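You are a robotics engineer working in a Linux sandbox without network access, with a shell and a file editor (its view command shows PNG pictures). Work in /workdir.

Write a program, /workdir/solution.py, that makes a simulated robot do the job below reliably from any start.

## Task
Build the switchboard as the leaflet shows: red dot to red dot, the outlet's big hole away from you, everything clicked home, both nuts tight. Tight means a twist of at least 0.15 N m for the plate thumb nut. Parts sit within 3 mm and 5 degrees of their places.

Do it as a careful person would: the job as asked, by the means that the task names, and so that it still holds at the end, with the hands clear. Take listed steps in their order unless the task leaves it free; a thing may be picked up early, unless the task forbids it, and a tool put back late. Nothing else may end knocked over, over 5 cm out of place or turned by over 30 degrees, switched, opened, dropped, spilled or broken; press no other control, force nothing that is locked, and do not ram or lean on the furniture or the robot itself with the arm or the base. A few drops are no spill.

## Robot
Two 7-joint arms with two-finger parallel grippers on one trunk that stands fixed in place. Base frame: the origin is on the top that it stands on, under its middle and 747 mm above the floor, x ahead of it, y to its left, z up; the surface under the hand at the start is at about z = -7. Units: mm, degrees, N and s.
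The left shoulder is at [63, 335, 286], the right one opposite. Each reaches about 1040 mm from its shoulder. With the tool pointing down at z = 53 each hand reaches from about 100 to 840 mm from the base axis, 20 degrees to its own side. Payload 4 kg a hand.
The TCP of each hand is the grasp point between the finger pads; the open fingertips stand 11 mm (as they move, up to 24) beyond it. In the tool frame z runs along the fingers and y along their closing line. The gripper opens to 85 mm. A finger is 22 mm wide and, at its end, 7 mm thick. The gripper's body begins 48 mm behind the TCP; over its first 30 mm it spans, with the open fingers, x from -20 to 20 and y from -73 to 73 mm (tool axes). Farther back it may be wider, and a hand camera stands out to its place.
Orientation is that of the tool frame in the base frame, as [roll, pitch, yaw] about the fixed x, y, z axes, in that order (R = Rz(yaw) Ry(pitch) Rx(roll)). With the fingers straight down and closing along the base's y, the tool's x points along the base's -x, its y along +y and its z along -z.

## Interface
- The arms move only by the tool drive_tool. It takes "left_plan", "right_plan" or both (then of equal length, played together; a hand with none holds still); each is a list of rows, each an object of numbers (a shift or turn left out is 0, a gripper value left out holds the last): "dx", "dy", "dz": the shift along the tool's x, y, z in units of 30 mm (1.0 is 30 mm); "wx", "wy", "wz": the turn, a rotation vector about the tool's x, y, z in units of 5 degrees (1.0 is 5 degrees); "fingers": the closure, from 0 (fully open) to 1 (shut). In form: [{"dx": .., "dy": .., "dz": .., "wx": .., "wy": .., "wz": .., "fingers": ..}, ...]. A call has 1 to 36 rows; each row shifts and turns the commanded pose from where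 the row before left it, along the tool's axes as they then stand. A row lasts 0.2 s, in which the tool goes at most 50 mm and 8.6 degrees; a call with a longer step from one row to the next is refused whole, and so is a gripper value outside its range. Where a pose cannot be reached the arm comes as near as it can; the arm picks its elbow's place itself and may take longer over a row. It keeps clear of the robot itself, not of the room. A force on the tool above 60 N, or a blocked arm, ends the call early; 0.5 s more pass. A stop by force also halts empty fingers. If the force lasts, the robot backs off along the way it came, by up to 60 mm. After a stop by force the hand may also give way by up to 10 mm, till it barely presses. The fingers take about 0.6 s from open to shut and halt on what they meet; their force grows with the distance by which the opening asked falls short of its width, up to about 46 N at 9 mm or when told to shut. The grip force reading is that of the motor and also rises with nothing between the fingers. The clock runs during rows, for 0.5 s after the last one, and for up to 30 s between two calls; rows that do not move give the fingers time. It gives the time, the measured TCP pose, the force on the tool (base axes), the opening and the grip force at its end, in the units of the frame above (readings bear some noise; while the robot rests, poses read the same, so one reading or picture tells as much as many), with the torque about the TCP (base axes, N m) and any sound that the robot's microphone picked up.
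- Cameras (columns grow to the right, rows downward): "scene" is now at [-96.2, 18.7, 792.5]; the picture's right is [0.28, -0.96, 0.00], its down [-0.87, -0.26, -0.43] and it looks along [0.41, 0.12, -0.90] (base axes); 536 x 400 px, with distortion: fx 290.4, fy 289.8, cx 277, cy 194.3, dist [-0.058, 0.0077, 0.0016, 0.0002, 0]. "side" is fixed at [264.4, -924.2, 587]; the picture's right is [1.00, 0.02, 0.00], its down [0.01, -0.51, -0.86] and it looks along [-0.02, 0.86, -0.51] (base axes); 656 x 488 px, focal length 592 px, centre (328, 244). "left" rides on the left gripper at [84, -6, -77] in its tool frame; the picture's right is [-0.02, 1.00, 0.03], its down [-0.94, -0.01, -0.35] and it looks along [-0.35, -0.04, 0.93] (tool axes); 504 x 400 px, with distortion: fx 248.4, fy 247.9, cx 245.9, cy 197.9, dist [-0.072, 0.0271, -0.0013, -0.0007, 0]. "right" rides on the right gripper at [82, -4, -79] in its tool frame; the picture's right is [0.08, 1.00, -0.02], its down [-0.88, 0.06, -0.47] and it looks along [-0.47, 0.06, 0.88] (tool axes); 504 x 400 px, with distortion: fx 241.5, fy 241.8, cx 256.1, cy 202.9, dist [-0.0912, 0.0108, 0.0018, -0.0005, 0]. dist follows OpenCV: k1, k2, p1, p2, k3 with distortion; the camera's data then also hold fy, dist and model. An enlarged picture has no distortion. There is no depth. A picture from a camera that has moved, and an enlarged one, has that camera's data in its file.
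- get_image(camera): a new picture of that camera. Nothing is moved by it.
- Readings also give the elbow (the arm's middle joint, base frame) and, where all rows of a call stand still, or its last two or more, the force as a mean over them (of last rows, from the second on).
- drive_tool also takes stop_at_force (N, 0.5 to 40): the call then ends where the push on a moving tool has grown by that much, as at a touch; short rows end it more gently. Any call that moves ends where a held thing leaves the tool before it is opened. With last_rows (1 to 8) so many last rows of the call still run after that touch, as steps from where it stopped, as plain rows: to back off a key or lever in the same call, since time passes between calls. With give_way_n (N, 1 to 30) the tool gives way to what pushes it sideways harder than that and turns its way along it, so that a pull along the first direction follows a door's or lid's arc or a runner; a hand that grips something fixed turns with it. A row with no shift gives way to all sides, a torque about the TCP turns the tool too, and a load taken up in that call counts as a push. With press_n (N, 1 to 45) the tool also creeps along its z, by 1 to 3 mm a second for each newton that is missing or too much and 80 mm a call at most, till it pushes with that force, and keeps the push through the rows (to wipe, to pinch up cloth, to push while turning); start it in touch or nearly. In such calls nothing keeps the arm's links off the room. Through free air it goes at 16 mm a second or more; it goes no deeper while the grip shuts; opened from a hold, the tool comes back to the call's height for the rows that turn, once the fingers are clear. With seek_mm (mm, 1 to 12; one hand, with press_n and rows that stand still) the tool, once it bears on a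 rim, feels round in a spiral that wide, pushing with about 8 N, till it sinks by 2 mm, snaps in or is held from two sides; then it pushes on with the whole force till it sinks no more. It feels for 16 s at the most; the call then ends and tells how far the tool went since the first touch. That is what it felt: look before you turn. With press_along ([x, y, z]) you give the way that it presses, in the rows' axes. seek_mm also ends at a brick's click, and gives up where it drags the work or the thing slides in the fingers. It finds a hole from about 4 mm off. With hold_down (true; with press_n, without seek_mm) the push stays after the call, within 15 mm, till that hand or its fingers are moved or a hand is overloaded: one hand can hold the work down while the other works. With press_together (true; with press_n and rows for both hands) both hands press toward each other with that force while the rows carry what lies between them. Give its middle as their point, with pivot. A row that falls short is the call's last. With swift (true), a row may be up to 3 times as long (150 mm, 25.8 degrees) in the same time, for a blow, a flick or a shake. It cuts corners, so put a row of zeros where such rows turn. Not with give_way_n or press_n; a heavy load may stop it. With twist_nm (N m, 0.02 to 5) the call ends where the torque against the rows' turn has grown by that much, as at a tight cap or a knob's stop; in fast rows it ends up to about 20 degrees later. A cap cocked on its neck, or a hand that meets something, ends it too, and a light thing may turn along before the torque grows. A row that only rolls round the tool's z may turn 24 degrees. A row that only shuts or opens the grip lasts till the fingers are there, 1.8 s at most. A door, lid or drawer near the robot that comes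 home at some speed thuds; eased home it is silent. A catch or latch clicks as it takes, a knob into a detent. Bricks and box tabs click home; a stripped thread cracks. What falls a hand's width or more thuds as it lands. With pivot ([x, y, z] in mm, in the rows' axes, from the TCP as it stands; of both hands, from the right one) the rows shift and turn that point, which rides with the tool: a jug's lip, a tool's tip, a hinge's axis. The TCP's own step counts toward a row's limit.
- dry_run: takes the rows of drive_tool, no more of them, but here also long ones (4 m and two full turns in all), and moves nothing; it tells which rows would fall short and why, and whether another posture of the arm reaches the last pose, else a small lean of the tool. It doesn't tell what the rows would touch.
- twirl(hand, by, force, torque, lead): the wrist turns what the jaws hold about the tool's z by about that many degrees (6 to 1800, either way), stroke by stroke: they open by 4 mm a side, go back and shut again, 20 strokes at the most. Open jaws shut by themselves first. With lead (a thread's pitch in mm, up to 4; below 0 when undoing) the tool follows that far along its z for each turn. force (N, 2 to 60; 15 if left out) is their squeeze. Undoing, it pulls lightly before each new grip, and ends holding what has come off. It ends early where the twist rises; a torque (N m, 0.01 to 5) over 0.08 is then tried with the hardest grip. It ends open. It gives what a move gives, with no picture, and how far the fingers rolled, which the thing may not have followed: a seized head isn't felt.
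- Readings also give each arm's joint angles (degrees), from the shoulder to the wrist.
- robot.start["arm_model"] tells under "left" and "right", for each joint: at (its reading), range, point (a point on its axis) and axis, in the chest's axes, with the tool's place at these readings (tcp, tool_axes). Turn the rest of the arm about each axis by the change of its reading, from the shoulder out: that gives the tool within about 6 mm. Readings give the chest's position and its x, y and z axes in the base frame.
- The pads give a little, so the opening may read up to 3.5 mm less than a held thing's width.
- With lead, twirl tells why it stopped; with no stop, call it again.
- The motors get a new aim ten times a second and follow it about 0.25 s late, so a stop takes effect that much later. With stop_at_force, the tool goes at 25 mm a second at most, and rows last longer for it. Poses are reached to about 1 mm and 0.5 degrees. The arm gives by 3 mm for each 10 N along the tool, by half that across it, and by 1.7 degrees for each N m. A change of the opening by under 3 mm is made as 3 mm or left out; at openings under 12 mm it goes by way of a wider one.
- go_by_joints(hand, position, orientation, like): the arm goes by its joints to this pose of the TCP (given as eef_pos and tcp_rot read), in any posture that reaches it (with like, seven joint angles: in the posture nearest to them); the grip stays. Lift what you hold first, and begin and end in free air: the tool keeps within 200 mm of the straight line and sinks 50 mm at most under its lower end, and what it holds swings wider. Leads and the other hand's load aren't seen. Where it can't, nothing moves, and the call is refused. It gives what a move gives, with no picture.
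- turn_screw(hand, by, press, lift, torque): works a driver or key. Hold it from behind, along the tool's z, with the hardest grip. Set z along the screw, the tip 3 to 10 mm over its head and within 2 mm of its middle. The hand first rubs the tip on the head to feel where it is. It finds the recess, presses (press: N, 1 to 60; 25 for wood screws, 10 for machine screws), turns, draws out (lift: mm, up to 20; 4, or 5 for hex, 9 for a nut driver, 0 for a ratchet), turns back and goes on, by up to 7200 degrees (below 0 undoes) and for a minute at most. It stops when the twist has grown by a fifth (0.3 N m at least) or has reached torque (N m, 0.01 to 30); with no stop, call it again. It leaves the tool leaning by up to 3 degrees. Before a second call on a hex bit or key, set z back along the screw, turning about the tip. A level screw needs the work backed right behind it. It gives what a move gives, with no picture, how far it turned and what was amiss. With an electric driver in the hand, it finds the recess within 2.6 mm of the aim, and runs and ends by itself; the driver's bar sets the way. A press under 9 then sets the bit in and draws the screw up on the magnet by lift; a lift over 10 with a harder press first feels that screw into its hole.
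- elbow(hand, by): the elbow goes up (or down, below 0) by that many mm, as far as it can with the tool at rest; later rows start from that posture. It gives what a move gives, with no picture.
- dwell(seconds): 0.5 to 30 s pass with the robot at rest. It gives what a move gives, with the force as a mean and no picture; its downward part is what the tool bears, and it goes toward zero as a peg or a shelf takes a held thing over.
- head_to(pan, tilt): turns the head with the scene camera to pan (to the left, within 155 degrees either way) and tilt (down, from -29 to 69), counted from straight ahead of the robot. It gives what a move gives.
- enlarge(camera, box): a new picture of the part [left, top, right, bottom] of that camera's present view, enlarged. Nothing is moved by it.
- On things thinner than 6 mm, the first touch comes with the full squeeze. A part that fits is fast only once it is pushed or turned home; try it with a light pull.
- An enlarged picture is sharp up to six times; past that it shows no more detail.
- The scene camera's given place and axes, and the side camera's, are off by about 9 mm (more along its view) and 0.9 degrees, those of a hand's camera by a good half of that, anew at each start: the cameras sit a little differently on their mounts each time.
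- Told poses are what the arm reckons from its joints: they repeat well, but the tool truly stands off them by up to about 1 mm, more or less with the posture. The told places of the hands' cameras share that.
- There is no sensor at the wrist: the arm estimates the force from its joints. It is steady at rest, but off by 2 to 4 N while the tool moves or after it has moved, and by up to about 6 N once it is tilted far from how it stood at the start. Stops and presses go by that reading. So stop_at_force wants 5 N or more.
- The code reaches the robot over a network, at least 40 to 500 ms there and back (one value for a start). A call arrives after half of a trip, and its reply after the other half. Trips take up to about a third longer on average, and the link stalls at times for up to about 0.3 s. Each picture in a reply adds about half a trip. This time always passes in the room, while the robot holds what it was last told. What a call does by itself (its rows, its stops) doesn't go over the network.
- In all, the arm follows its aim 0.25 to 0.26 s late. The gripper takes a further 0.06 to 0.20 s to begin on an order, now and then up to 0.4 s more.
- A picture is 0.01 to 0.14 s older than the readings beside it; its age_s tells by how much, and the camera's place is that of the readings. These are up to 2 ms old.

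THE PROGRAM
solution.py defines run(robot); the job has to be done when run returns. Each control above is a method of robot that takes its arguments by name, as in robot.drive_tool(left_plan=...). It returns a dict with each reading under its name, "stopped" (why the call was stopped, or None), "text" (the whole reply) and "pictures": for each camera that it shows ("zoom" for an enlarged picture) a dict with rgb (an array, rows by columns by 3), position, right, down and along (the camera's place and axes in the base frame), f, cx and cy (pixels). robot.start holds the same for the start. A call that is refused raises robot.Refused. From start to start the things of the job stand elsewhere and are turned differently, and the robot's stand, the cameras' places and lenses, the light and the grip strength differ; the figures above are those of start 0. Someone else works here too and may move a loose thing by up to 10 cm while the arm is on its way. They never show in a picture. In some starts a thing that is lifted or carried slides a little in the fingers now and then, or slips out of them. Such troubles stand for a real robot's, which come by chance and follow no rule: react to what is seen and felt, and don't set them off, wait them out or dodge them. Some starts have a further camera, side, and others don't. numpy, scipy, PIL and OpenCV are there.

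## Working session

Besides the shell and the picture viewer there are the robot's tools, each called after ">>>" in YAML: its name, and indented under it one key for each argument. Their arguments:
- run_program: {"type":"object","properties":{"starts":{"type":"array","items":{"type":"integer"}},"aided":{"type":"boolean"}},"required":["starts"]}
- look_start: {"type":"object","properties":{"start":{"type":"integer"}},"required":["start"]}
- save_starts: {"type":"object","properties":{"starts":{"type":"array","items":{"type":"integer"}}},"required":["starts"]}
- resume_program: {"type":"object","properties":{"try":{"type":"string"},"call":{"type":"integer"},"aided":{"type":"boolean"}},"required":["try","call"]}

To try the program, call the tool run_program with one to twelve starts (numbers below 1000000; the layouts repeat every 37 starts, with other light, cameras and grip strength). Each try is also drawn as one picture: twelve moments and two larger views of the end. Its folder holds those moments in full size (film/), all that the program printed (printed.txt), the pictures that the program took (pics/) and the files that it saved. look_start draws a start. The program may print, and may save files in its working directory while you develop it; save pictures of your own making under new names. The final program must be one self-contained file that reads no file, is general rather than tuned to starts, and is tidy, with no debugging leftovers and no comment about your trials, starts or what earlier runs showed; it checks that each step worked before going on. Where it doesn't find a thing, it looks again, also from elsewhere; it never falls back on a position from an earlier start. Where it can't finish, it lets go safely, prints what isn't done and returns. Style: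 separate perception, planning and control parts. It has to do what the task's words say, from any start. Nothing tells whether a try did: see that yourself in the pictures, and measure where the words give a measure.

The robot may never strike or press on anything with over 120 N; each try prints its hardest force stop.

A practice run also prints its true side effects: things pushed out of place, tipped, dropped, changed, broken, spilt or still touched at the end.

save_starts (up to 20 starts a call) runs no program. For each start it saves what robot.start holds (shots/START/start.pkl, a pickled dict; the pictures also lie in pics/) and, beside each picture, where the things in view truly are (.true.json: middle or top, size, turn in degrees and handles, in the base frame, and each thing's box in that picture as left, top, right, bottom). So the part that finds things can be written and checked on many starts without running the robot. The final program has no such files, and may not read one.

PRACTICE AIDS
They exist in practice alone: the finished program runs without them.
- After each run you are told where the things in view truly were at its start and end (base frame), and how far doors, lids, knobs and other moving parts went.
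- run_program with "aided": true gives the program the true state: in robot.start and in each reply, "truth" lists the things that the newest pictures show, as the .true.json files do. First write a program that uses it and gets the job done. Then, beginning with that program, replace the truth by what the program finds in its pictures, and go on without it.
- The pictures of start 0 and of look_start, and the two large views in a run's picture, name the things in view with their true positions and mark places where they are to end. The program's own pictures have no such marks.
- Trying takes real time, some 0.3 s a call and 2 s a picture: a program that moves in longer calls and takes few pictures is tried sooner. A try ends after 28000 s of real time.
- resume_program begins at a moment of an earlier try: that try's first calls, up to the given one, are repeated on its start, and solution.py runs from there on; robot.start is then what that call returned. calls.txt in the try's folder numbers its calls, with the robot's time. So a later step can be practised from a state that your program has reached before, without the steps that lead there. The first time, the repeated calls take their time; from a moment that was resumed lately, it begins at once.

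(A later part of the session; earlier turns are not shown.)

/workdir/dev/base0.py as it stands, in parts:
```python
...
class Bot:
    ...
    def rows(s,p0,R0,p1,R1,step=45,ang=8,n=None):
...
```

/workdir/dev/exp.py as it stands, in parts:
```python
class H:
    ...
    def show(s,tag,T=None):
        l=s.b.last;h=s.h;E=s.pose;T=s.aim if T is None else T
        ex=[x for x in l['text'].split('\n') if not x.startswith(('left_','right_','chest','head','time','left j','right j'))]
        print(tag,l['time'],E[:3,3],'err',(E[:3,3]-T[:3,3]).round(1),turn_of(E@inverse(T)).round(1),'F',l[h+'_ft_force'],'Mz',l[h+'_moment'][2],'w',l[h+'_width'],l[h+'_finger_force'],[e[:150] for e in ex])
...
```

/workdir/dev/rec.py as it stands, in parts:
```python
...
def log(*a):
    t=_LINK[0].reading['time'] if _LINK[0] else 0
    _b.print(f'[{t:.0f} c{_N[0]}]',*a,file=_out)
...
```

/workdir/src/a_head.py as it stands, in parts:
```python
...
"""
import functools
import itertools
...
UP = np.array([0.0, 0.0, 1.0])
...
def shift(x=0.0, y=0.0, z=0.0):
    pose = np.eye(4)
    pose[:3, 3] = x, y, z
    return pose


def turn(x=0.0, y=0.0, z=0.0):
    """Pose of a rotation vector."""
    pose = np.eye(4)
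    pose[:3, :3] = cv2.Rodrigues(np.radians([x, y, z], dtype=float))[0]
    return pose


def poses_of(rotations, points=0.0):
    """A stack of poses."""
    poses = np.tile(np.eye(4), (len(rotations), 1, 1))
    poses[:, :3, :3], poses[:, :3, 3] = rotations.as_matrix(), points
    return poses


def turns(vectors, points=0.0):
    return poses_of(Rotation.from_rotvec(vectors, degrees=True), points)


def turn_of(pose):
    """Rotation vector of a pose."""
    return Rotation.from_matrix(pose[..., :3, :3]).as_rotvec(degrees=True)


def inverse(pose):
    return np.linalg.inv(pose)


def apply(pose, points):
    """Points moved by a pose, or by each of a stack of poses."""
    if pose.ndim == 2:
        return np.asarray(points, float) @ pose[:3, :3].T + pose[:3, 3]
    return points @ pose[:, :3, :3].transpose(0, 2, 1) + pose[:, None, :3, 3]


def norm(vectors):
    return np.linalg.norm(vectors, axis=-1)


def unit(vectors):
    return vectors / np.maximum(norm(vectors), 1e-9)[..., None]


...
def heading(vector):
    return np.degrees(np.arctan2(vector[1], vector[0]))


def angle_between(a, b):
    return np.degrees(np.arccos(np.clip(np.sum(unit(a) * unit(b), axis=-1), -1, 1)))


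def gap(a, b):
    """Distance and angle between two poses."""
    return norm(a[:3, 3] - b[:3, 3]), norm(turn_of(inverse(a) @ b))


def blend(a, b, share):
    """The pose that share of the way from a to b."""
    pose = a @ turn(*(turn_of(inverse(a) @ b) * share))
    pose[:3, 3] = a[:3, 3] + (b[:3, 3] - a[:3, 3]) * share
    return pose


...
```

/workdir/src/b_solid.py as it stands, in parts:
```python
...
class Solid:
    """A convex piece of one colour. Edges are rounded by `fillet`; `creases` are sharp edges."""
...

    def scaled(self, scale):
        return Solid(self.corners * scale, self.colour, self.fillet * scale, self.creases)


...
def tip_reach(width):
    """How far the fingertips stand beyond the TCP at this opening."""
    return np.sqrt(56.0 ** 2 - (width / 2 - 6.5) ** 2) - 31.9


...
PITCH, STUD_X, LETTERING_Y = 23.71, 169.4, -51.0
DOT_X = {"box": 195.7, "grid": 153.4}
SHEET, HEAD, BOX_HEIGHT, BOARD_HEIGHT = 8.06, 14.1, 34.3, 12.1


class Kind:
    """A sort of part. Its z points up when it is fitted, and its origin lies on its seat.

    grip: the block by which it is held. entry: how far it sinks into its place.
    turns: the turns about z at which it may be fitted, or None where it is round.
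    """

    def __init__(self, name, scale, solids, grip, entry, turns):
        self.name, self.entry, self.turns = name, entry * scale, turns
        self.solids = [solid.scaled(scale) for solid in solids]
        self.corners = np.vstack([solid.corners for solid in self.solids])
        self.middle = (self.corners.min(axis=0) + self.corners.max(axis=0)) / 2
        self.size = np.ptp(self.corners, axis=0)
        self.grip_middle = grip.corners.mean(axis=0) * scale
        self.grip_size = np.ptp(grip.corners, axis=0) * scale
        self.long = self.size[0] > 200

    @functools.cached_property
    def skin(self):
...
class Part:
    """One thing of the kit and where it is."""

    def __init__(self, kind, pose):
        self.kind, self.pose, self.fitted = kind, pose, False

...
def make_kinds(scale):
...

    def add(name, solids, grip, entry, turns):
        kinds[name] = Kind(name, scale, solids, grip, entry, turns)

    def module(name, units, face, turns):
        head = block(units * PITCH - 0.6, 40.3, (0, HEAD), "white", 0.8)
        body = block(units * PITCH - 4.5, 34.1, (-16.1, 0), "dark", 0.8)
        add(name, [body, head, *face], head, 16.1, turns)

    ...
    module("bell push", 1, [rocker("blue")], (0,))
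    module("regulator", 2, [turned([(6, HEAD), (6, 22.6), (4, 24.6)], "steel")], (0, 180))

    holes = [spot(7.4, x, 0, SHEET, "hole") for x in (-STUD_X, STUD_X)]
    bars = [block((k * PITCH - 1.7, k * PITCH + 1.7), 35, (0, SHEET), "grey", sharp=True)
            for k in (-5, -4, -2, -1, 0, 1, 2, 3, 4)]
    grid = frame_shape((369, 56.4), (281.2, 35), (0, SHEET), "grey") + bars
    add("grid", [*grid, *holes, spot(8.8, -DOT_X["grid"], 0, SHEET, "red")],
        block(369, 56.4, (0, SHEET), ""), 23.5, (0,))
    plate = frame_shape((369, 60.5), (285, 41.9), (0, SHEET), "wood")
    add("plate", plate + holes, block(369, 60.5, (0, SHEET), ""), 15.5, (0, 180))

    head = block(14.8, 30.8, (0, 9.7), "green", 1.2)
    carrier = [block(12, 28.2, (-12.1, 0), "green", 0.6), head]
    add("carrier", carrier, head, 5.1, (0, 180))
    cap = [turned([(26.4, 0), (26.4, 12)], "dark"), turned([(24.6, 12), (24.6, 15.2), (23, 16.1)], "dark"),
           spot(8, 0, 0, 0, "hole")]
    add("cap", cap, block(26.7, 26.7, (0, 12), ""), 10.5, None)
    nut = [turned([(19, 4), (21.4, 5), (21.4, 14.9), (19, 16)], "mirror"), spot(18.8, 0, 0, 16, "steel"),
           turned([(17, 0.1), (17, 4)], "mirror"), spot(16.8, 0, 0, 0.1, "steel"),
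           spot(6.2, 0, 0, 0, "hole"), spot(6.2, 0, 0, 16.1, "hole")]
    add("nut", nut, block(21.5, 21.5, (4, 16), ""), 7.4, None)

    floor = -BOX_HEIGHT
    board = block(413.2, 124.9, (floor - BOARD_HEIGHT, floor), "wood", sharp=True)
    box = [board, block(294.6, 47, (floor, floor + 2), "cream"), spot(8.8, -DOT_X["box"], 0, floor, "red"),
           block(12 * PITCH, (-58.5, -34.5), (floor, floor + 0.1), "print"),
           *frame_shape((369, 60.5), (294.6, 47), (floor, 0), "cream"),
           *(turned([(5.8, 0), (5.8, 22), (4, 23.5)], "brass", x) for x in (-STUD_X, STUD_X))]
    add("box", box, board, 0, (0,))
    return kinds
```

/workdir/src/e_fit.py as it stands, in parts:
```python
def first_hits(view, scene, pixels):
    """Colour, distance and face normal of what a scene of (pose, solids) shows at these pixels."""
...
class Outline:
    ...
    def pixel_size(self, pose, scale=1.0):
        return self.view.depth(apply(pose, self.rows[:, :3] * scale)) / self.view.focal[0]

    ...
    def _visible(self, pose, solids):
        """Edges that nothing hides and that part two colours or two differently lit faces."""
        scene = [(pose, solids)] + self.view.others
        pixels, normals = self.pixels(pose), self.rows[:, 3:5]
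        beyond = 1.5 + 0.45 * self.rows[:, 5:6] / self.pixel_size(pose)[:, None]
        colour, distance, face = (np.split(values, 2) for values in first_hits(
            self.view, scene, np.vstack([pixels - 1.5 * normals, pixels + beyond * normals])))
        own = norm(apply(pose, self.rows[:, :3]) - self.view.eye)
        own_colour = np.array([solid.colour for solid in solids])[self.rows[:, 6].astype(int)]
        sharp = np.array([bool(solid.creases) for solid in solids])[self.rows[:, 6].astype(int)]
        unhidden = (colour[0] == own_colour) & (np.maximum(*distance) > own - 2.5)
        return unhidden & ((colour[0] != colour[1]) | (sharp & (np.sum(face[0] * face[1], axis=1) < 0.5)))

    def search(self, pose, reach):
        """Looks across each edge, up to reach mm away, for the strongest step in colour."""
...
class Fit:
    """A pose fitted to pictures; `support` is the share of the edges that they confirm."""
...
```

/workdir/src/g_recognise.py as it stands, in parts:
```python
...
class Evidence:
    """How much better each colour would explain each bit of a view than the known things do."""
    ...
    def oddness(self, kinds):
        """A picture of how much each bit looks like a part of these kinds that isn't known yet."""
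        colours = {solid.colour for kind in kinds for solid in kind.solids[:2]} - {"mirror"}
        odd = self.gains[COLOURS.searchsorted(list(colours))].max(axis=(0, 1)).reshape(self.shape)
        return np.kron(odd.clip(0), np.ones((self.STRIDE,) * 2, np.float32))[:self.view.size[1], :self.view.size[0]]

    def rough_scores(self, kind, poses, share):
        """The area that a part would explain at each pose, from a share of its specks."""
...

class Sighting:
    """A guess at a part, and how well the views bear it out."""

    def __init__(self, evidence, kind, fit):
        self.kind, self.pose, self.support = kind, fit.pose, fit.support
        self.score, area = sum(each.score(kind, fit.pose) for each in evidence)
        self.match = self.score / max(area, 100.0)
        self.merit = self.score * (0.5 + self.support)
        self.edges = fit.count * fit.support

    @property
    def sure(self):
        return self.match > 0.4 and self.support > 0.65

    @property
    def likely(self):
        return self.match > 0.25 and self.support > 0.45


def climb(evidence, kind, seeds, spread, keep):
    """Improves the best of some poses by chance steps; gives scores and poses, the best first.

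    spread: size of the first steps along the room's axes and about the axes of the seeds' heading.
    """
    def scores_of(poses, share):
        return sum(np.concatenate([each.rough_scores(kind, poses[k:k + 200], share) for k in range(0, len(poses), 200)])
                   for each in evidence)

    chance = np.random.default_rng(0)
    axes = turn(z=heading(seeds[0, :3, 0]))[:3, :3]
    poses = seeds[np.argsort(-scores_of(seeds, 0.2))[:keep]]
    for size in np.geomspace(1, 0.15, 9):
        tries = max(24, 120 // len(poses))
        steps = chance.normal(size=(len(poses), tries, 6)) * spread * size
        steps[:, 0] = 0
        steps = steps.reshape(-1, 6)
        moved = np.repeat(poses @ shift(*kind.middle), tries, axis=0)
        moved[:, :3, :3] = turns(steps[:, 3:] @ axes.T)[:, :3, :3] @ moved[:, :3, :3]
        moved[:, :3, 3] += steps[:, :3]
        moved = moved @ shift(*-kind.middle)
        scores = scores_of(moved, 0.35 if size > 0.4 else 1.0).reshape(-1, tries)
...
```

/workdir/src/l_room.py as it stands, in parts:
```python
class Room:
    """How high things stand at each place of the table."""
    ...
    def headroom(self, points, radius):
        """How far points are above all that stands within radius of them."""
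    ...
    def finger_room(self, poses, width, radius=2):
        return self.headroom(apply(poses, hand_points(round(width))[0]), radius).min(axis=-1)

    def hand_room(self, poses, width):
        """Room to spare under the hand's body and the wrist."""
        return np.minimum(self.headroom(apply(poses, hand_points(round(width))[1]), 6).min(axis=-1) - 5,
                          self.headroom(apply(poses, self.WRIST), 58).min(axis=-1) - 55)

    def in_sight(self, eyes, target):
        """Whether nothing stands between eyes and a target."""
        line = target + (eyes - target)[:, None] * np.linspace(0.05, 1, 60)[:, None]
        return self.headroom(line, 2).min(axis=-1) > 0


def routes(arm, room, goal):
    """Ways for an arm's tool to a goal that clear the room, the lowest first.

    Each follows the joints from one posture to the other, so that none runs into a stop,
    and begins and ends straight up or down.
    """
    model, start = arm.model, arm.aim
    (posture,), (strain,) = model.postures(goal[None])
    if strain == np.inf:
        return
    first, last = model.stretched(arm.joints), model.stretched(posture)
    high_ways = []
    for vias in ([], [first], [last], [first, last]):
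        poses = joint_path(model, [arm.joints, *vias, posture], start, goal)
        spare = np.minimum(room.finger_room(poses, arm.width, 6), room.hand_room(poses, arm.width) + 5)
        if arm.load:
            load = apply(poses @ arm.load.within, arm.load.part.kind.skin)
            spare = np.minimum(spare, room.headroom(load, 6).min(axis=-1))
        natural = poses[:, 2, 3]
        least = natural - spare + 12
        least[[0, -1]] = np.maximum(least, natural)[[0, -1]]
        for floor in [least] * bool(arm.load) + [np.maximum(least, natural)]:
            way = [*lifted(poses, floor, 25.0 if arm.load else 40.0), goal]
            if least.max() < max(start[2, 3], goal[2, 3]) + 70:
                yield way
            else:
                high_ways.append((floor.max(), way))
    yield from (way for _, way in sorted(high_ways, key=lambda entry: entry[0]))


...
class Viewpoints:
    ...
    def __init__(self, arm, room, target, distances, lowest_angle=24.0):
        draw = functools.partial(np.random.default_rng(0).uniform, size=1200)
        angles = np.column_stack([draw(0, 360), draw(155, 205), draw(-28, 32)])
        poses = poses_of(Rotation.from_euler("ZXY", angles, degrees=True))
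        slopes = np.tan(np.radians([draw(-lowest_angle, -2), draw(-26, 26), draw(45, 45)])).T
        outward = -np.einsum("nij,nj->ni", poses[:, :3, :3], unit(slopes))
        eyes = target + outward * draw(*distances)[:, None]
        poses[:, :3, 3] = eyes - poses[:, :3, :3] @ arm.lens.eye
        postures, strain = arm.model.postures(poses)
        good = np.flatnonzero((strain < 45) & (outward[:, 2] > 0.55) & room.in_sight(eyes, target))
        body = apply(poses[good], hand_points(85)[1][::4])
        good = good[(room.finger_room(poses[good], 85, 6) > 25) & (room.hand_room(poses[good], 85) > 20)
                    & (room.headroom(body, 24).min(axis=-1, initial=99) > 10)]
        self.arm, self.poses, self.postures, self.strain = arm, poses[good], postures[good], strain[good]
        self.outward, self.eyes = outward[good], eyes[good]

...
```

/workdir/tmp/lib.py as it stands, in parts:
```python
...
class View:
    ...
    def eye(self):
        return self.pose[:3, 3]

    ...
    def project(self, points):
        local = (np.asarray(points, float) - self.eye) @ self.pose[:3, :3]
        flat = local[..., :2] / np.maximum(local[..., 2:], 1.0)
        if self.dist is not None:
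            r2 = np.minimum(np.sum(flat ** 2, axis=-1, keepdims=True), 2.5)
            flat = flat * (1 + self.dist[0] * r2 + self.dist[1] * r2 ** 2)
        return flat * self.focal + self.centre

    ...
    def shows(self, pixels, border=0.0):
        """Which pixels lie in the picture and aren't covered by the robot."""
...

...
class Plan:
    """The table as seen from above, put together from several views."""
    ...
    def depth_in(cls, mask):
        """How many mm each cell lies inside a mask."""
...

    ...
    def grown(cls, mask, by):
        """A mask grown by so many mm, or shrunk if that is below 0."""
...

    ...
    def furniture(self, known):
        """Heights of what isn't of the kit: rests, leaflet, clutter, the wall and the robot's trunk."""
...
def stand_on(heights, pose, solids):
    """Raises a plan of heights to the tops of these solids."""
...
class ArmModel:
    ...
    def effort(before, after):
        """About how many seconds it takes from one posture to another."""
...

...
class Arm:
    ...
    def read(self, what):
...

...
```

```bash
cd /workdir && python3 - <<'E'
p='src/b_solid.py';s=open(p).read()
a=s.index('class Kind:');b=s.index('        self.solids = [solid.scaled')
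s=s[:a]+'''class Kind:
    """A sort of part. Its z points up when it is fitted, and its origin lies on its seat.

    grip: the block by which it is held. lowest: how far down the fingertips may be as it is fitted.
    entry: how far it sinks into its place. turns: the turns about z that leave it the same; None if round.
    """

    def __init__(self, name, scale, solids, grip, lowest, entry, turns):
        self.name, self.scale, self.lowest, self.entry, self.turns = name, scale, lowest, entry * scale, turns
'''+s[b:]
s=s.replace('''    def add(name, solids, grip, entry, turns):
        kinds[name] = Kind(name, scale, solids, grip, entry, turns)''','''    def add(name, *shape):
        kinds[name] = Kind(name, scale, *shape)''')
s=s.replace('head, 16.1, turns)','head, 3, 16.1, turns)').replace('""), 23.5, (0,))','""), 1.5, 23.5, (0,))').replace('""), 15.5, (0, 180))','""), 1.5, 19.5, (0, 180))')
s=s.replace('head, 5.1, (0, 180))','head, -1, 5.1, (0, 180))').replace('""), 10.5, None)','""), 2.5, 10.5, None)').replace('""), 7.4, None)','""), 4, 7.4, None)').replace('board, 0, (0,))','board, 0, 0, (0,))')
s=s.replace('8.06, 14.1, 34.3, 12.1','8.06, 14.1, 34.3, 11.8')
open(p,'w').write(s)

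p='src/e_fit.py';s=open(p).read()
s=s.replace('''        beyond = 1.5 + 0.45 * self.rows[:, 5:6] / self.pixel_size(pose)[:, None]
        colour, distance, face = (np.split(values, 2) for values in first_hits(
            self.view, scene, np.vstack([pixels - 1.5 * normals, pixels + beyond * normals])))
        own = norm(apply(pose, self.rows[:, :3]) - self.view.eye)
        own_colour = np.array([solid.colour for solid in solids])[self.rows[:, 6].astype(int)]
''','''        own = norm(apply(pose, self.rows[:, :3]) - self.view.eye)
        own_colour = np.array([solid.colour for solid in solids])[self.rows[:, 6].astype(int)]
        inside = 1.5 + 1.8 * (own_colour == "mirror") / self.pixel_size(pose)
        beyond = 1.5 + 0.45 * self.rows[:, 5] / self.pixel_size(pose)
        colour, distance, face = (np.split(values, 2) for values in first_hits(
            self.view, scene, np.vstack([pixels - inside[:, None] * normals, pixels + beyond[:, None] * normals])))
''')
open(p,'w').write(s)

p='src/g_recognise.py';s=open(p).read()
s=s[:s.index('class Sighting')]+'''class Sighting:
    """A guess at a part, fitted to the edges in some views, and how well the views bear it out."""

    def __init__(self, evidence, kind, pose, slack, axes=np.eye(4)):
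        frame = axes.copy()
        frame[:3, 3] = apply(pose, kind.middle)
        fit = Fit([each.view for each in evidence], kind.solids, pose, slack, (2.5, 1.2, 0.8), frame)
        self.kind, self.pose, self.support = kind, fit.pose, fit.support
        score, area = sum(each.score(kind, fit.pose) for each in evidence)
        self.match = score / max(area, 100.0)
        self.merit = score * (0.3 + self.support)
        self.edges = fit.count * fit.support

    @property
    def sure(self):
        return self.match > 0.35 and self.support > 0.68

    @property
    def likely(self):
        return self.match > 0.2 and self.support > 0.52


def climb(evidence, kind, seeds, spread, keep, axes=np.eye(4)):
    """Improves the best of some poses by chance steps of some spread along and about the axes.

    Returns the best score and pose.
    """
    def scores_of(poses, share):
        chunks = np.array_split(poses, len(poses) // 120 + 1)
        return sum(np.concatenate([each.rough_scores(kind, chunk, share) for chunk in chunks]) for each in evidence)

    chance = np.random.default_rng(0)
    poses = seeds[np.argsort(-scores_of(seeds, 0.2))[:keep]]
    for size in np.geomspace(1, 0.15, 9):
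        tries = max(24, 90 // len(poses))
        steps = chance.normal(size=(len(poses) * tries, 6)) * spread * size
        steps[::tries] = 0
        moved = np.repeat(poses @ shift(*kind.middle), tries, axis=0)
        moved[:, :3, :3] = turns(steps[:, 3:] @ axes[:3, :3].T)[:, :3, :3] @ moved[:, :3, :3]
        moved[:, :3, 3] += steps[:, :3] @ axes[:3, :3].T
        moved = moved @ shift(*-kind.middle)
        scores = scores_of(moved, 0.35 if size > 0.4 else 1.0).reshape(-1, tries)
        best = np.arange(len(poses)) * tries + scores.argmax(axis=1)
        poses = moved[best[np.argsort(-scores.max(axis=1))[:max(2, int(0.75 * len(poses)))]]]
    return scores.max(), poses[0]


def scattered(pose, kind, spread, count):
    """Poses strewn about one, up to some spread along and about its level axes."""
    steps = np.random.default_rng(0).uniform(-1, 1, (count, 6)) * spread
    frame = shift(*apply(pose, kind.middle)) @ turn(z=heading(pose[:3, 0]))
    return frame @ turns(steps[:, 3:], steps[:, :3]) @ inverse(frame) @ pose


def resting_poses(kind, point):
    """For each face that a part can lie on, poses turned every way about a point of its support."""
    faces = [np.eye(4), turn(x=90), turn(x=180)] + ([turn(y=90), turn(y=-90), turn(x=-90)] if kind.turns else [])
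    places = turns([(0, 0, yaw) for yaw in range(0, 360, 20) for _ in range(5)],
                   point + np.tile([(0, 0, 0), (6, 0, 0), (-6, 0, 0), (0, 6, 0), (0, -6, 0)], (18, 1)))
    lying = [face @ shift(*-kind.middle) for face in faces]
    return [places @ shift(z=-apply(pose, kind.corners)[:, 2].min()) @ pose for pose in lying]


def look_alikes(kind):
    """Turns that leave a part looking much the same."""
    if kind.turns is None or kind.name == "carrier":
        changes = [np.eye(4), turn(y=180)]
    else:
        changes = [turn(z=angle) for angle in range(0, 360, 90 if kind.size[0] > kind.size[1] else 180)]
    return [shift(*kind.middle) @ change @ shift(*-kind.middle) for change in changes]


def recognise(views, kinds, point, anyhow=False):
    """The likeliest small part that lies flat on a point, or else leans there anyhow."""
    def sighting(kind, pose):
        return Sighting(evidence, kind, pose, (3, 3, 1, 5, 5, 6))

    evidence = [Evidence(view) for view in views]
    starts = sorted(((kind, seeds) for kind in kinds for seeds in resting_poses(kind, point)),
                    key=lambda start: -sum(each.rough_scores(*start, 0.2) for each in evidence).max())
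    guesses = [(*climb(evidence, kind, seeds, (3.5, 3.5, 0.5, 0, 0, 10), 4), kind) for kind, seeds in starts[:16]]
    if anyhow:
        places = point + np.random.default_rng(0).uniform((-9, -9, -8), (9, 9, 30), (3000, 3))
        for kind in kinds:
            seeds = poses_of(Rotation.random(3000, 0), places) @ shift(*-kind.middle)
            guesses.append((*climb(evidence, kind, seeds, (3, 3, 3, 12, 12, 12), 50), kind))
    guesses.sort(key=lambda guess: -guess[0])
    best = max((sighting(kind, pose) for _, pose, kind in guesses[:6]), key=lambda each: each.merit)
    poses = [best.pose @ change for change in look_alikes(best.kind)]
    family = [kind for kind in kinds if np.array_equal(kind.grip_size, best.kind.grip_size)]
    if best.kind.solids[1].colour != "white":
        return max((sighting(best.kind, pose) for pose in poses),
                   key=lambda each: each.edges * (1 + 0.03 * each.pose[2, 2]))
    return sighting(*max(itertools.product(family, poses),
                         key=lambda guess: sum(each.score(*guess)[0] for each in evidence)))


def follow(views, kind, pose, slack, axes=np.eye(4)):
    """A sighting of a part that should be within about some slack of a pose."""
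    evidence = [Evidence(view) for view in views]
    sighting = Sighting(evidence, kind, pose, slack, axes)
    if sighting.support > 0.85:
        return sighting
    _, pose = climb(evidence, kind, np.array([pose] * 4), 1.5 * np.array(slack), 4, axes)
    return max(sighting, Sighting(evidence, kind, pose, slack, axes), key=lambda each: each.merit)


def find_long_part(views, kind, pose):
    """The likeliest pose of the grid or the plate, which has been moved or has fallen from a pose."""
    evidence = [Evidence(view) for view in views]
    seeds = np.vstack([scattered(pose, kind, (110, 110, 6, 8, 0, 25), 4000),
                       scattered(shift(z=-25) @ pose, kind, (25, 35, 35, 30, 10, 10), 4000)])
    return climb(evidence, kind, seeds, (10, 4, 4, 8, 2, 2), 40, pose)[1]
'''
open(p,'w').write(s)

p='src/l_room.py';s=open(p).read()
s=s.replace('''        spare = np.minimum(room.finger_room(poses, arm.width, 6), room.hand_room(poses, arm.width) + 5)
        if arm.load:
            load = apply(poses @ arm.load.within, arm.load.part.kind.skin)
            spare = np.minimum(spare, room.headroom(load, 6).min(axis=-1))
        natural = poses[:, 2, 3]
        least = natural - spare + 12
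''','''        natural = poses[:, 2, 3]
        least = natural - room.spare(poses, arm.width, arm.load) + 12
''')
s=s.replace('''    def in_sight(self''','''    def spare(self, poses, width, load=None):
        """Room under all of the hand and under what it holds."""
        spare = np.minimum(self.finger_room(poses, width, 6), self.hand_room(poses, width) + 5)
        if load:
            spare = np.minimum(spare, self.headroom(apply(poses @ load.within, load.kind.skin), 6).min(axis=-1))
        return spare

    def in_sight(self''')
s=s.replace('''        postures, strain = arm.model.postures(poses)
        good''','''        postures, strain = arm.model.postures(poses)
        strain += np.abs(postures[:, 2]) / 2 + np.maximum(12 - postures[:, 1], 0)
        strain += np.maximum(arm.side * postures[:, 0] - 70, 0) / 2
        good''').replace('(strain < 45)','(strain < 60)')
open(p,'w').write(s)
E
cat > src/h_scene.py <<'E'


class Scene:
    """What is known of the table and of the things on it. A part in a hand isn't listed."""

    def __init__(self, plan, kinds, box_pose):
        self.level, self.top, self.kinds = plan.level, plan.top, kinds
        self.box = Part(kinds["box"], box_pose, fitted=True)
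        self.parts = [self.box]
        self.furniture = plan.furniture(self.parts)

    def named(self, name):
        return [part for part in self.parts if part.kind.name == name]

    def loose(self, name):
        return [part for part in self.named(name) if not part.fitted]

    def surplus(self, name):
        """How many more parts of a kind are known than the kit has."""
        return len(self.named(name)) - sum(step.name == name for step in STEPS)

    def missing(self, long):
        return [kind for name, kind in self.kinds.items() if kind.long == long and self.surplus(name) < 0]

    def heights(self, without=None):
        heights = self.furniture.copy()
        for part in self.parts:
            if part is not without:
                stand_on(heights, part.pose, part.kind.solids)
        return heights

    def dress(self, views, *without):
        """Tells the views which known things they may show."""
        for view in views:
            view.others = [(part.pose, part.kind.solids) for part in self.parts if part not in without]
        return views

    def seat(self, step):
        """The pose of a step's part when it is fitted."""
        base = self.named(step.base)[0]
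        return base.pose @ shift(step.x * base.kind.scale, 0, step.z * base.kind.scale)

    def align(self, view, base):
        """Corrects the pose of the box, or of the grid with all that is clicked into it, from a view."""
        base = self.named(base)[0]
        clicked = [step.name for step in STEPS if step.clicks and step.base == base.kind.name]
        group = [base] + [part for part in self.parts if part.fitted and part.kind.name in clicked]
        solids = [solid.moved(inverse(base.pose) @ part.pose) for part in group for solid in part.kind.solids]
        fit = Fit(self.dress([view], *group), solids, base.pose, (1.5, 1.5, 0.3, 0, 0, 0.4), (2.0, 1.0, 0.6), base.pose)
        log('align', base.kind.name, (inverse(base.pose) @ fit.pose)[:3, 3], round(turn_of(inverse(base.pose) @ fit.pose)[2], 2), round(fit.support, 2), fit.count)
        if fit.support > 0.5:
            change = fit.pose @ inverse(base.pose)
            for part in self.parts if base is self.box else group:
                part.pose = change @ part.pose if part.fitted else part.pose
        return fit.support > 0.5

    def forget_moved(self, views):
        """Drops the loose parts that the views show to be no longer at their places."""
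        for part in [part for part in self.parts if not part.fitted]:
            showing = [view for view in views if view.shows(view.project(part.corners), 2).mean() > 0.7]
            if showing:
                view = min(showing, key=lambda view: norm(view.eye - part.middle))
                score, area = Evidence(*self.dress([view], part)).score(part.kind, part.pose)
                log('still', part.kind.name, round(score / max(area, 1), 2))
                if area > 200 and score < 0.25 * area:
                    self.parts.remove(part)

    def odd_places(self, views):
        """Points of the table, or of things on it, where the views show something like a missing small part."""
        kinds, points = self.missing(long=False), Plan.points()
        points[..., 2] = cv2.medianBlur(self.heights(), 5)
        odd = Plan.blend(self.dress(views), points + 12 * UP, lambda view: [Evidence(view).oddness(kinds)])[0]
        tall = self.furniture > self.level + 13
        odd = cv2.GaussianBlur(odd * (Plan.grown(self.top, -10) & ~tall), (0, 0), 6 / Plan.CELL)
        odd *= np.interp(Plan.depth_in(self.top & ~(tall & (points[..., 0] > 200))), (0, 70), (0.45, 1))
        places = []
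        while odd.max() > 0.13 and len(places) < 24:
            cell = np.unravel_index(odd.argmax(), odd.shape)
            distance = norm(points[..., :2] - points[cell][:2])
            weights = np.maximum(odd - 0.4 * odd[cell], 0)[distance < 26]
            places.append(np.append(np.average(points[distance < 26], 0, weights)[:2], points[cell][2]))
            log('odd', places[-1], round(float(odd[cell]), 2))
            odd[norm(points[..., :2] - places[-1][:2]) < 30] = 0
        return places
E
cat > src/n_plan.py <<'E'


# The leans about the fingers' closing line at which a part may be taken, with their costs.
LEANS = {0: 0, 11: 2, -11: 2, 21: 4, -21: 4, 30: 7, -28: 5, -33: 7, 45: 9, 57: 9, 62: 7, 66: 9}
PAD = 11.0


class Grasp:
    """A way to hold a part: `pose` is the tool's, `within` the part's pose in the tool frame."""

    def __init__(self, kind, pose, within, width, cost):
        self.kind, self.pose, self.within, self.width, self.cost = kind, pose, within, width, cost
        self.opening = min(width + 20, 85)

    def raise_by(self, height):
        raised = shift(z=height) @ self.pose
        self.pose, self.within = raised, inverse(raised) @ self.pose @ self.within

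    @property
    def suits_seat(self):
        """Whether the part can be fitted as it is held."""
        tool = inverse(self.within)
        tips = apply(tool, [(x, 0, tip_reach(self.width)) for x in (-PAD, PAD)])
        most_lean = 8 if self.kind.name == "nut" else 33
        return (abs(tool[1, 1]) > 0.97 and angle_between(tool[:3, 2], -UP) < most_lean
                and min(self.kind.lowest - 1.3, 0.8) < tips[:, 2].min() < self.kind.grip_middle[2] + 2.5)


def same_poses(part):
    """The poses that all describe a part as it lies."""
    up = part.pose[2, :3]
    angles = part.kind.turns or (range(0, 360, 20) if abs(up[2]) > 0.9 else [heading(up)])
    return [part.pose @ turn(z=angle) for angle in angles]


def grasps(part):
    """All ways to take a part, each as deep as its support, its seat and a quarter turn allow."""
    kind = part.kind
    axes = {1: 0} if kind.long or kind.turns is None else {1: 0, 0: 1, 2: 15}
    offsets = (0, 25, -25, 50, -50, 80, -80) if kind.long else (0,)
    leans = {**LEANS, 4: 6, -4: 6, 7: 12, -7: 12} if kind.name == "nut" else LEANS
    for pose, axis, side, lean, offset in itertools.product(same_poses(part), axes, (1, -1), leans, offsets):
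        closing = side * np.eye(3)[axis]
        slant = abs(closing @ pose[2, :3])
        if slant > 0.7 or (kind.long and abs(lean) > 25):
            continue
        up = unit(pose[2, :3] - closing * (closing @ pose[2, :3]))
        tool = np.eye(4)
        tool[:3, :3] = np.column_stack([np.cross(up, closing), closing, -up]) @ turn(y=lean)[:3, :3]
        middle, size = (kind.middle, kind.size) if axis == 2 else (kind.grip_middle, kind.grip_size)
        tip = middle + 6 * tool[:3, 2] + [offset, 0, 0]
        normals = [up, np.sign(lean) * np.cross(closing, up)] if abs(lean) > 25 else [up]
        limits = [(normal, np.min(kind.corners @ normal) + 2) for normal in normals]
        if up[2] > 0.8 and abs(lean) <= 30:
            limits = [(UP, kind.lowest)]
            tip[0] += 2.5 * kind.in_row  # keeps the pads off the module that was fitted before
        for normal, level in limits:
            tip += normal * max(level - normal @ tip + PAD * abs(normal @ tool[:3, 0]), 0)
        tool[:3, 3] = tip - tip_reach(size[axis]) * tool[:3, 2]
        cost = leans[lean] + axes[axis] + abs(offset) / 12 + 15 * slant
        yield Grasp(kind, pose @ tool, inverse(tool), size[axis], cost)


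def clear_grasps(room, part):
    """The grasps for which the hand has room, if need be less open or a little higher."""
    clear = []
    for width, group in itertools.groupby(sorted(grasps(part), key=lambda g: g.width), lambda g: g.width):
        group = list(group)
        poses = np.array([grasp.pose for grasp in group])
        openings = np.minimum(width + np.array([20, 13, 7]), 85)
        shut = np.minimum(room.finger_room(poses, width) - 1.0, room.hand_room(poses, width))
        lacks = -np.array([np.minimum(room.finger_room(poses, opening) - 1.0, room.hand_room(poses, opening))
                           for opening in openings]).clip(max=np.minimum(shut, 0))
        costs = np.where(lacks < (3 if part.kind.long else 5), 2 * lacks + [[0], [1.5], [5]], np.inf)
        for grasp, lack, cost in zip(group, lacks.T, costs.T):
            if cost.min() < np.inf:
                grasp.opening, grasp.cost = openings[cost.argmin()], grasp.cost + cost.min()
                grasp.raise_by(lack[cost.argmin()])
                clear.append(grasp)
    return clear


def reach_costs(arm, poses, above=50.0):
    """Postures for tool poses, and what it costs to be there and somewhat higher."""
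    postures, strain = arm.model.postures(poses)
    return postures, 0.12 * np.maximum(strain, arm.model.postures(shift(z=above) @ poses)[1])


def turns_to_go(poses):
    """Quarter turns that a part needs to stand upright."""
    return np.rint(angle_between(poses[..., :3, 2], UP) / 90)


Move = collections.namedtuple("Move", "cost arm grasp place final")


class Planner:
    """Finds the next move of a part toward its seat: straight there, or by way of a free spot on the table."""

    def __init__(self, crew, part, seat):
        self.crew, self.part, self.seat, self.kind = crew, part, seat, part.kind
        self.room = Room(crew.scene, part)

    def moves(self):
        """The moves that bring the part on, the best first."""
        choice = clear_grasps(self.room, self.part)
        yield from self._fitting_moves(choice)[:5]
        found = 0
        for move in self._table_moves(choice):
            if found < 8 and self._leads_on(move):
                found += 1
                yield move

    def _picks(self, choice):
        """For each arm the grasps that it reaches, with postures and costs."""
        for arm in self.crew.arms if choice else ():
            postures, costs = reach_costs(arm, np.array([grasp.pose for grasp in choice]))
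            costs += [grasp.cost for grasp in choice] + 0.3 * arm.model.effort(arm.joints, postures)
            order = np.argsort(costs)[:np.isfinite(costs).sum()]
            if len(order):
                yield arm, [choice[i] for i in order], postures[order], costs[order] + (arm is not self.crew.working)

    def _fitting_moves(self, choice):
        moves = []
        for arm, held, postures, costs in self._picks([grasp for grasp in choice if grasp.suits_seat]):
            for angle in (0,) if self.kind.turns else (45,) if self.kind.name == "nut" else (-30, 0, 30):
                place = self.seat @ turn(z=angle)
                goals = place @ inverse(np.array([grasp.within for grasp in held]))
                ends, more = reach_costs(arm, goals)
                more += 0.5 * arm.model.effort(postures, ends)
                if self.kind.name == "nut":
                    more += 0.1 * np.maximum(-40 - ends[:, 6], 0)  # leaves the wrist room to screw
                fits = np.isfinite(more) & (self.room.hand_room(goals, held[0].width + 10) > 0)
                moves += [Move(costs[i] + more[i], arm, held[i], place, True) for i in np.flatnonzero(fits)]
        return sorted(moves, key=lambda move: move.cost)

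    def _table_moves(self, choice):
        moves = []
        for arm, held, postures, costs in self._picks(choice):
            options = [(cost + 25 * turns_to_go(lying), grasp, posture, lying)
                       for grasp, posture, cost in zip(held, postures, costs) for lying in ways_to_lie(grasp)]
            options.sort(key=lambda option: option[0])
            for _, group in itertools.groupby(options, lambda option: turns_to_go(option[3])):
                for cost, grasp, posture, lying in itertools.islice(group, 4):
                    moves += [Move(cost + more, arm, grasp, place, False)
                              for more, place in self.spots(arm, grasp, posture, lying)]
        return sorted(moves, key=lambda move: move.cost)[:80]

    def _leads_on(self, move):
        """Whether the part can be fitted, or turned further, from where a move leaves it."""
        choice = clear_grasps(self.room, Part(self.kind, move.place))
        if turns_to_go(move.place) == 0:
            return bool(self._fitting_moves(choice))
        return any(turns_to_go(lying) < turns_to_go(move.place) and cost < 14
                   for _, held, _, costs in self._picks(choice)
                   for grasp, cost in zip(held, costs) for lying in ways_to_lie(grasp))

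    @functools.cached_property
    def _free_points(self):
        """Free points of the table, with a cost for being cramped or unhandy for an arm that reaches the seat."""
        scene = self.crew.scene
        space = Plan.depth_in((self.room.heights < scene.level + 1) & Plan.grown(scene.top, -40))[::12, ::12]
        points, space = Plan.points(scene.level)[::12, ::12][space > 34], space[space > 34]
        unhandy = []
        for arm in self.crew.arms:
            distance, to_seat = (norm((place - arm.model.shoulder)[..., :2]) for place in (points, self.seat[:3, 3]))
            unhandy.append(0.06 * np.maximum(np.abs(distance - 450) - 130, 0) + 0.1 * max(abs(to_seat - 465) - 215, 0))
        return points, np.min(unhandy, axis=0) + 0.1 * np.maximum(75 - space, 0)

    def spots(self, arm, grasp, posture, lying):
        """A few good poses, well apart and with their costs, at which a held part can be laid down so."""
        points, costs = self._free_points
        yaws = np.outer(np.arange(0, 360, 20), UP)
        places = turns(np.tile(yaws, (len(points), 1)), np.repeat(points, len(yaws), axis=0)) @ lying
        goals = places @ inverse(grasp.within)
        ends, more = reach_costs(arm, goals, 30.0)
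        costs = np.repeat(costs, len(yaws)) + more + arm.model.effort(posture, ends)
        costs += norm(goals[:, :3, 3] - grasp.pose[:3, 3]) / 150
        spots = []
        order = np.argsort(costs)[:np.isfinite(costs).sum()]
        for chunk in np.array_split(order, len(order) // 150 + 1) if len(order) else ():
            fits = ((self.room.hand_room(goals[chunk], grasp.opening) > 0)
                    & (self.room.finger_room(goals[chunk], grasp.opening, 6) > -0.5)
                    & (self.room.headroom(apply(places[chunk], self.kind.skin), 12).min(axis=-1) > -1.5))
            for i in chunk[fits]:
                if all(max(np.divide(gap(places[i], place), (120, 70))) > 1 for _, place in spots):
                    spots.append((costs[i], places[i]))
                if len(spots) == 4:
                    return spots
        return spots


def ways_to_lie(grasp):
    """Poses over the origin in which a held part can be laid on a level top without the hand touching it."""
    kind, poses = grasp.kind, []
    for face in (np.eye(4), turn(y=90), turn(y=-90), turn(x=90), turn(x=-90), turn(x=180)):
        tool = face @ inverse(grasp.within)
        if abs(tool[2, 1]) < 0.3 and -36 < np.degrees(np.arctan2(tool[2, 0], -tool[2, 2])) < 68:
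            lying = face @ shift(*-kind.middle)
            poses.append(shift(z=-apply(lying, kind.corners)[:, 2].min()) @ lying)
    return poses
E
python3 - <<'E'
p='/workdir/src/b_solid.py';s=open(p).read()
s=s.replace('''    def __init__(self, kind, pose):
        self.kind, self.pose, self.fitted = kind, pose, False''','''    def __init__(self, kind, pose, fitted=False):
        self.kind, self.pose, self.fitted = kind, pose, fitted''')
s=s.replace('''    def scaled(self, scale):''','''    def moved(self, pose):
        return Solid(apply(pose, self.corners), self.colour, self.fillet, self.creases)

    def scaled(self, scale):''')
s=s.replace('''        self.long = self.size[0] > 200
''','''        self.long = self.size[0] > 200
        self.in_row = any(name == module for module, _ in ROW)
''')
s=s.replace('''

class Kind:''','''
# The leaflet: the modules from the red dot on, with their places in pitches, and all steps in their order.
ROW = [("fuse", -5.5), ("indicator", -4.5), ("outlet", -3), *(("switch", k - 1.5) for k in range(5)),
       ("bell push", 3.5), ("regulator", 5)]
Step = collections.namedtuple("Step", "name base x z clicks")
STEPS = [Step("grid", "box", 0, 0, False),
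         *(Step(name, "grid", place * PITCH, SHEET, True) for name, place in ROW),
         Step("plate", "grid", 0, SHEET, False),
         Step("cap", "grid", 5 * PITCH, SHEET + HEAD, True),
         Step("carrier", "grid", -5.5 * PITCH, SHEET + HEAD + 12.1, True),
         Step("nut", "box", -STUD_X, 2 * SHEET, False),
         Step("nut", "box", STUD_X, 2 * SHEET, False)]


class Kind:''',1)
open(p,'w').write(s)
p='/workdir/src/a_head.py';s=open(p).read()
s=s.replace('import functools','import collections\nimport functools');open(p,'w').write(s)
p='/workdir/src/g_recognise.py';s=open(p).read()
s=s.replace('''if best.kind.solids[1].colour != "white":''','if not best.kind.in_row:').replace('''if kind.turns is None or kind.name == "carrier":''','if not kind.in_row:');open(p,'w').write(s)
E
```

```text
(no output)
```

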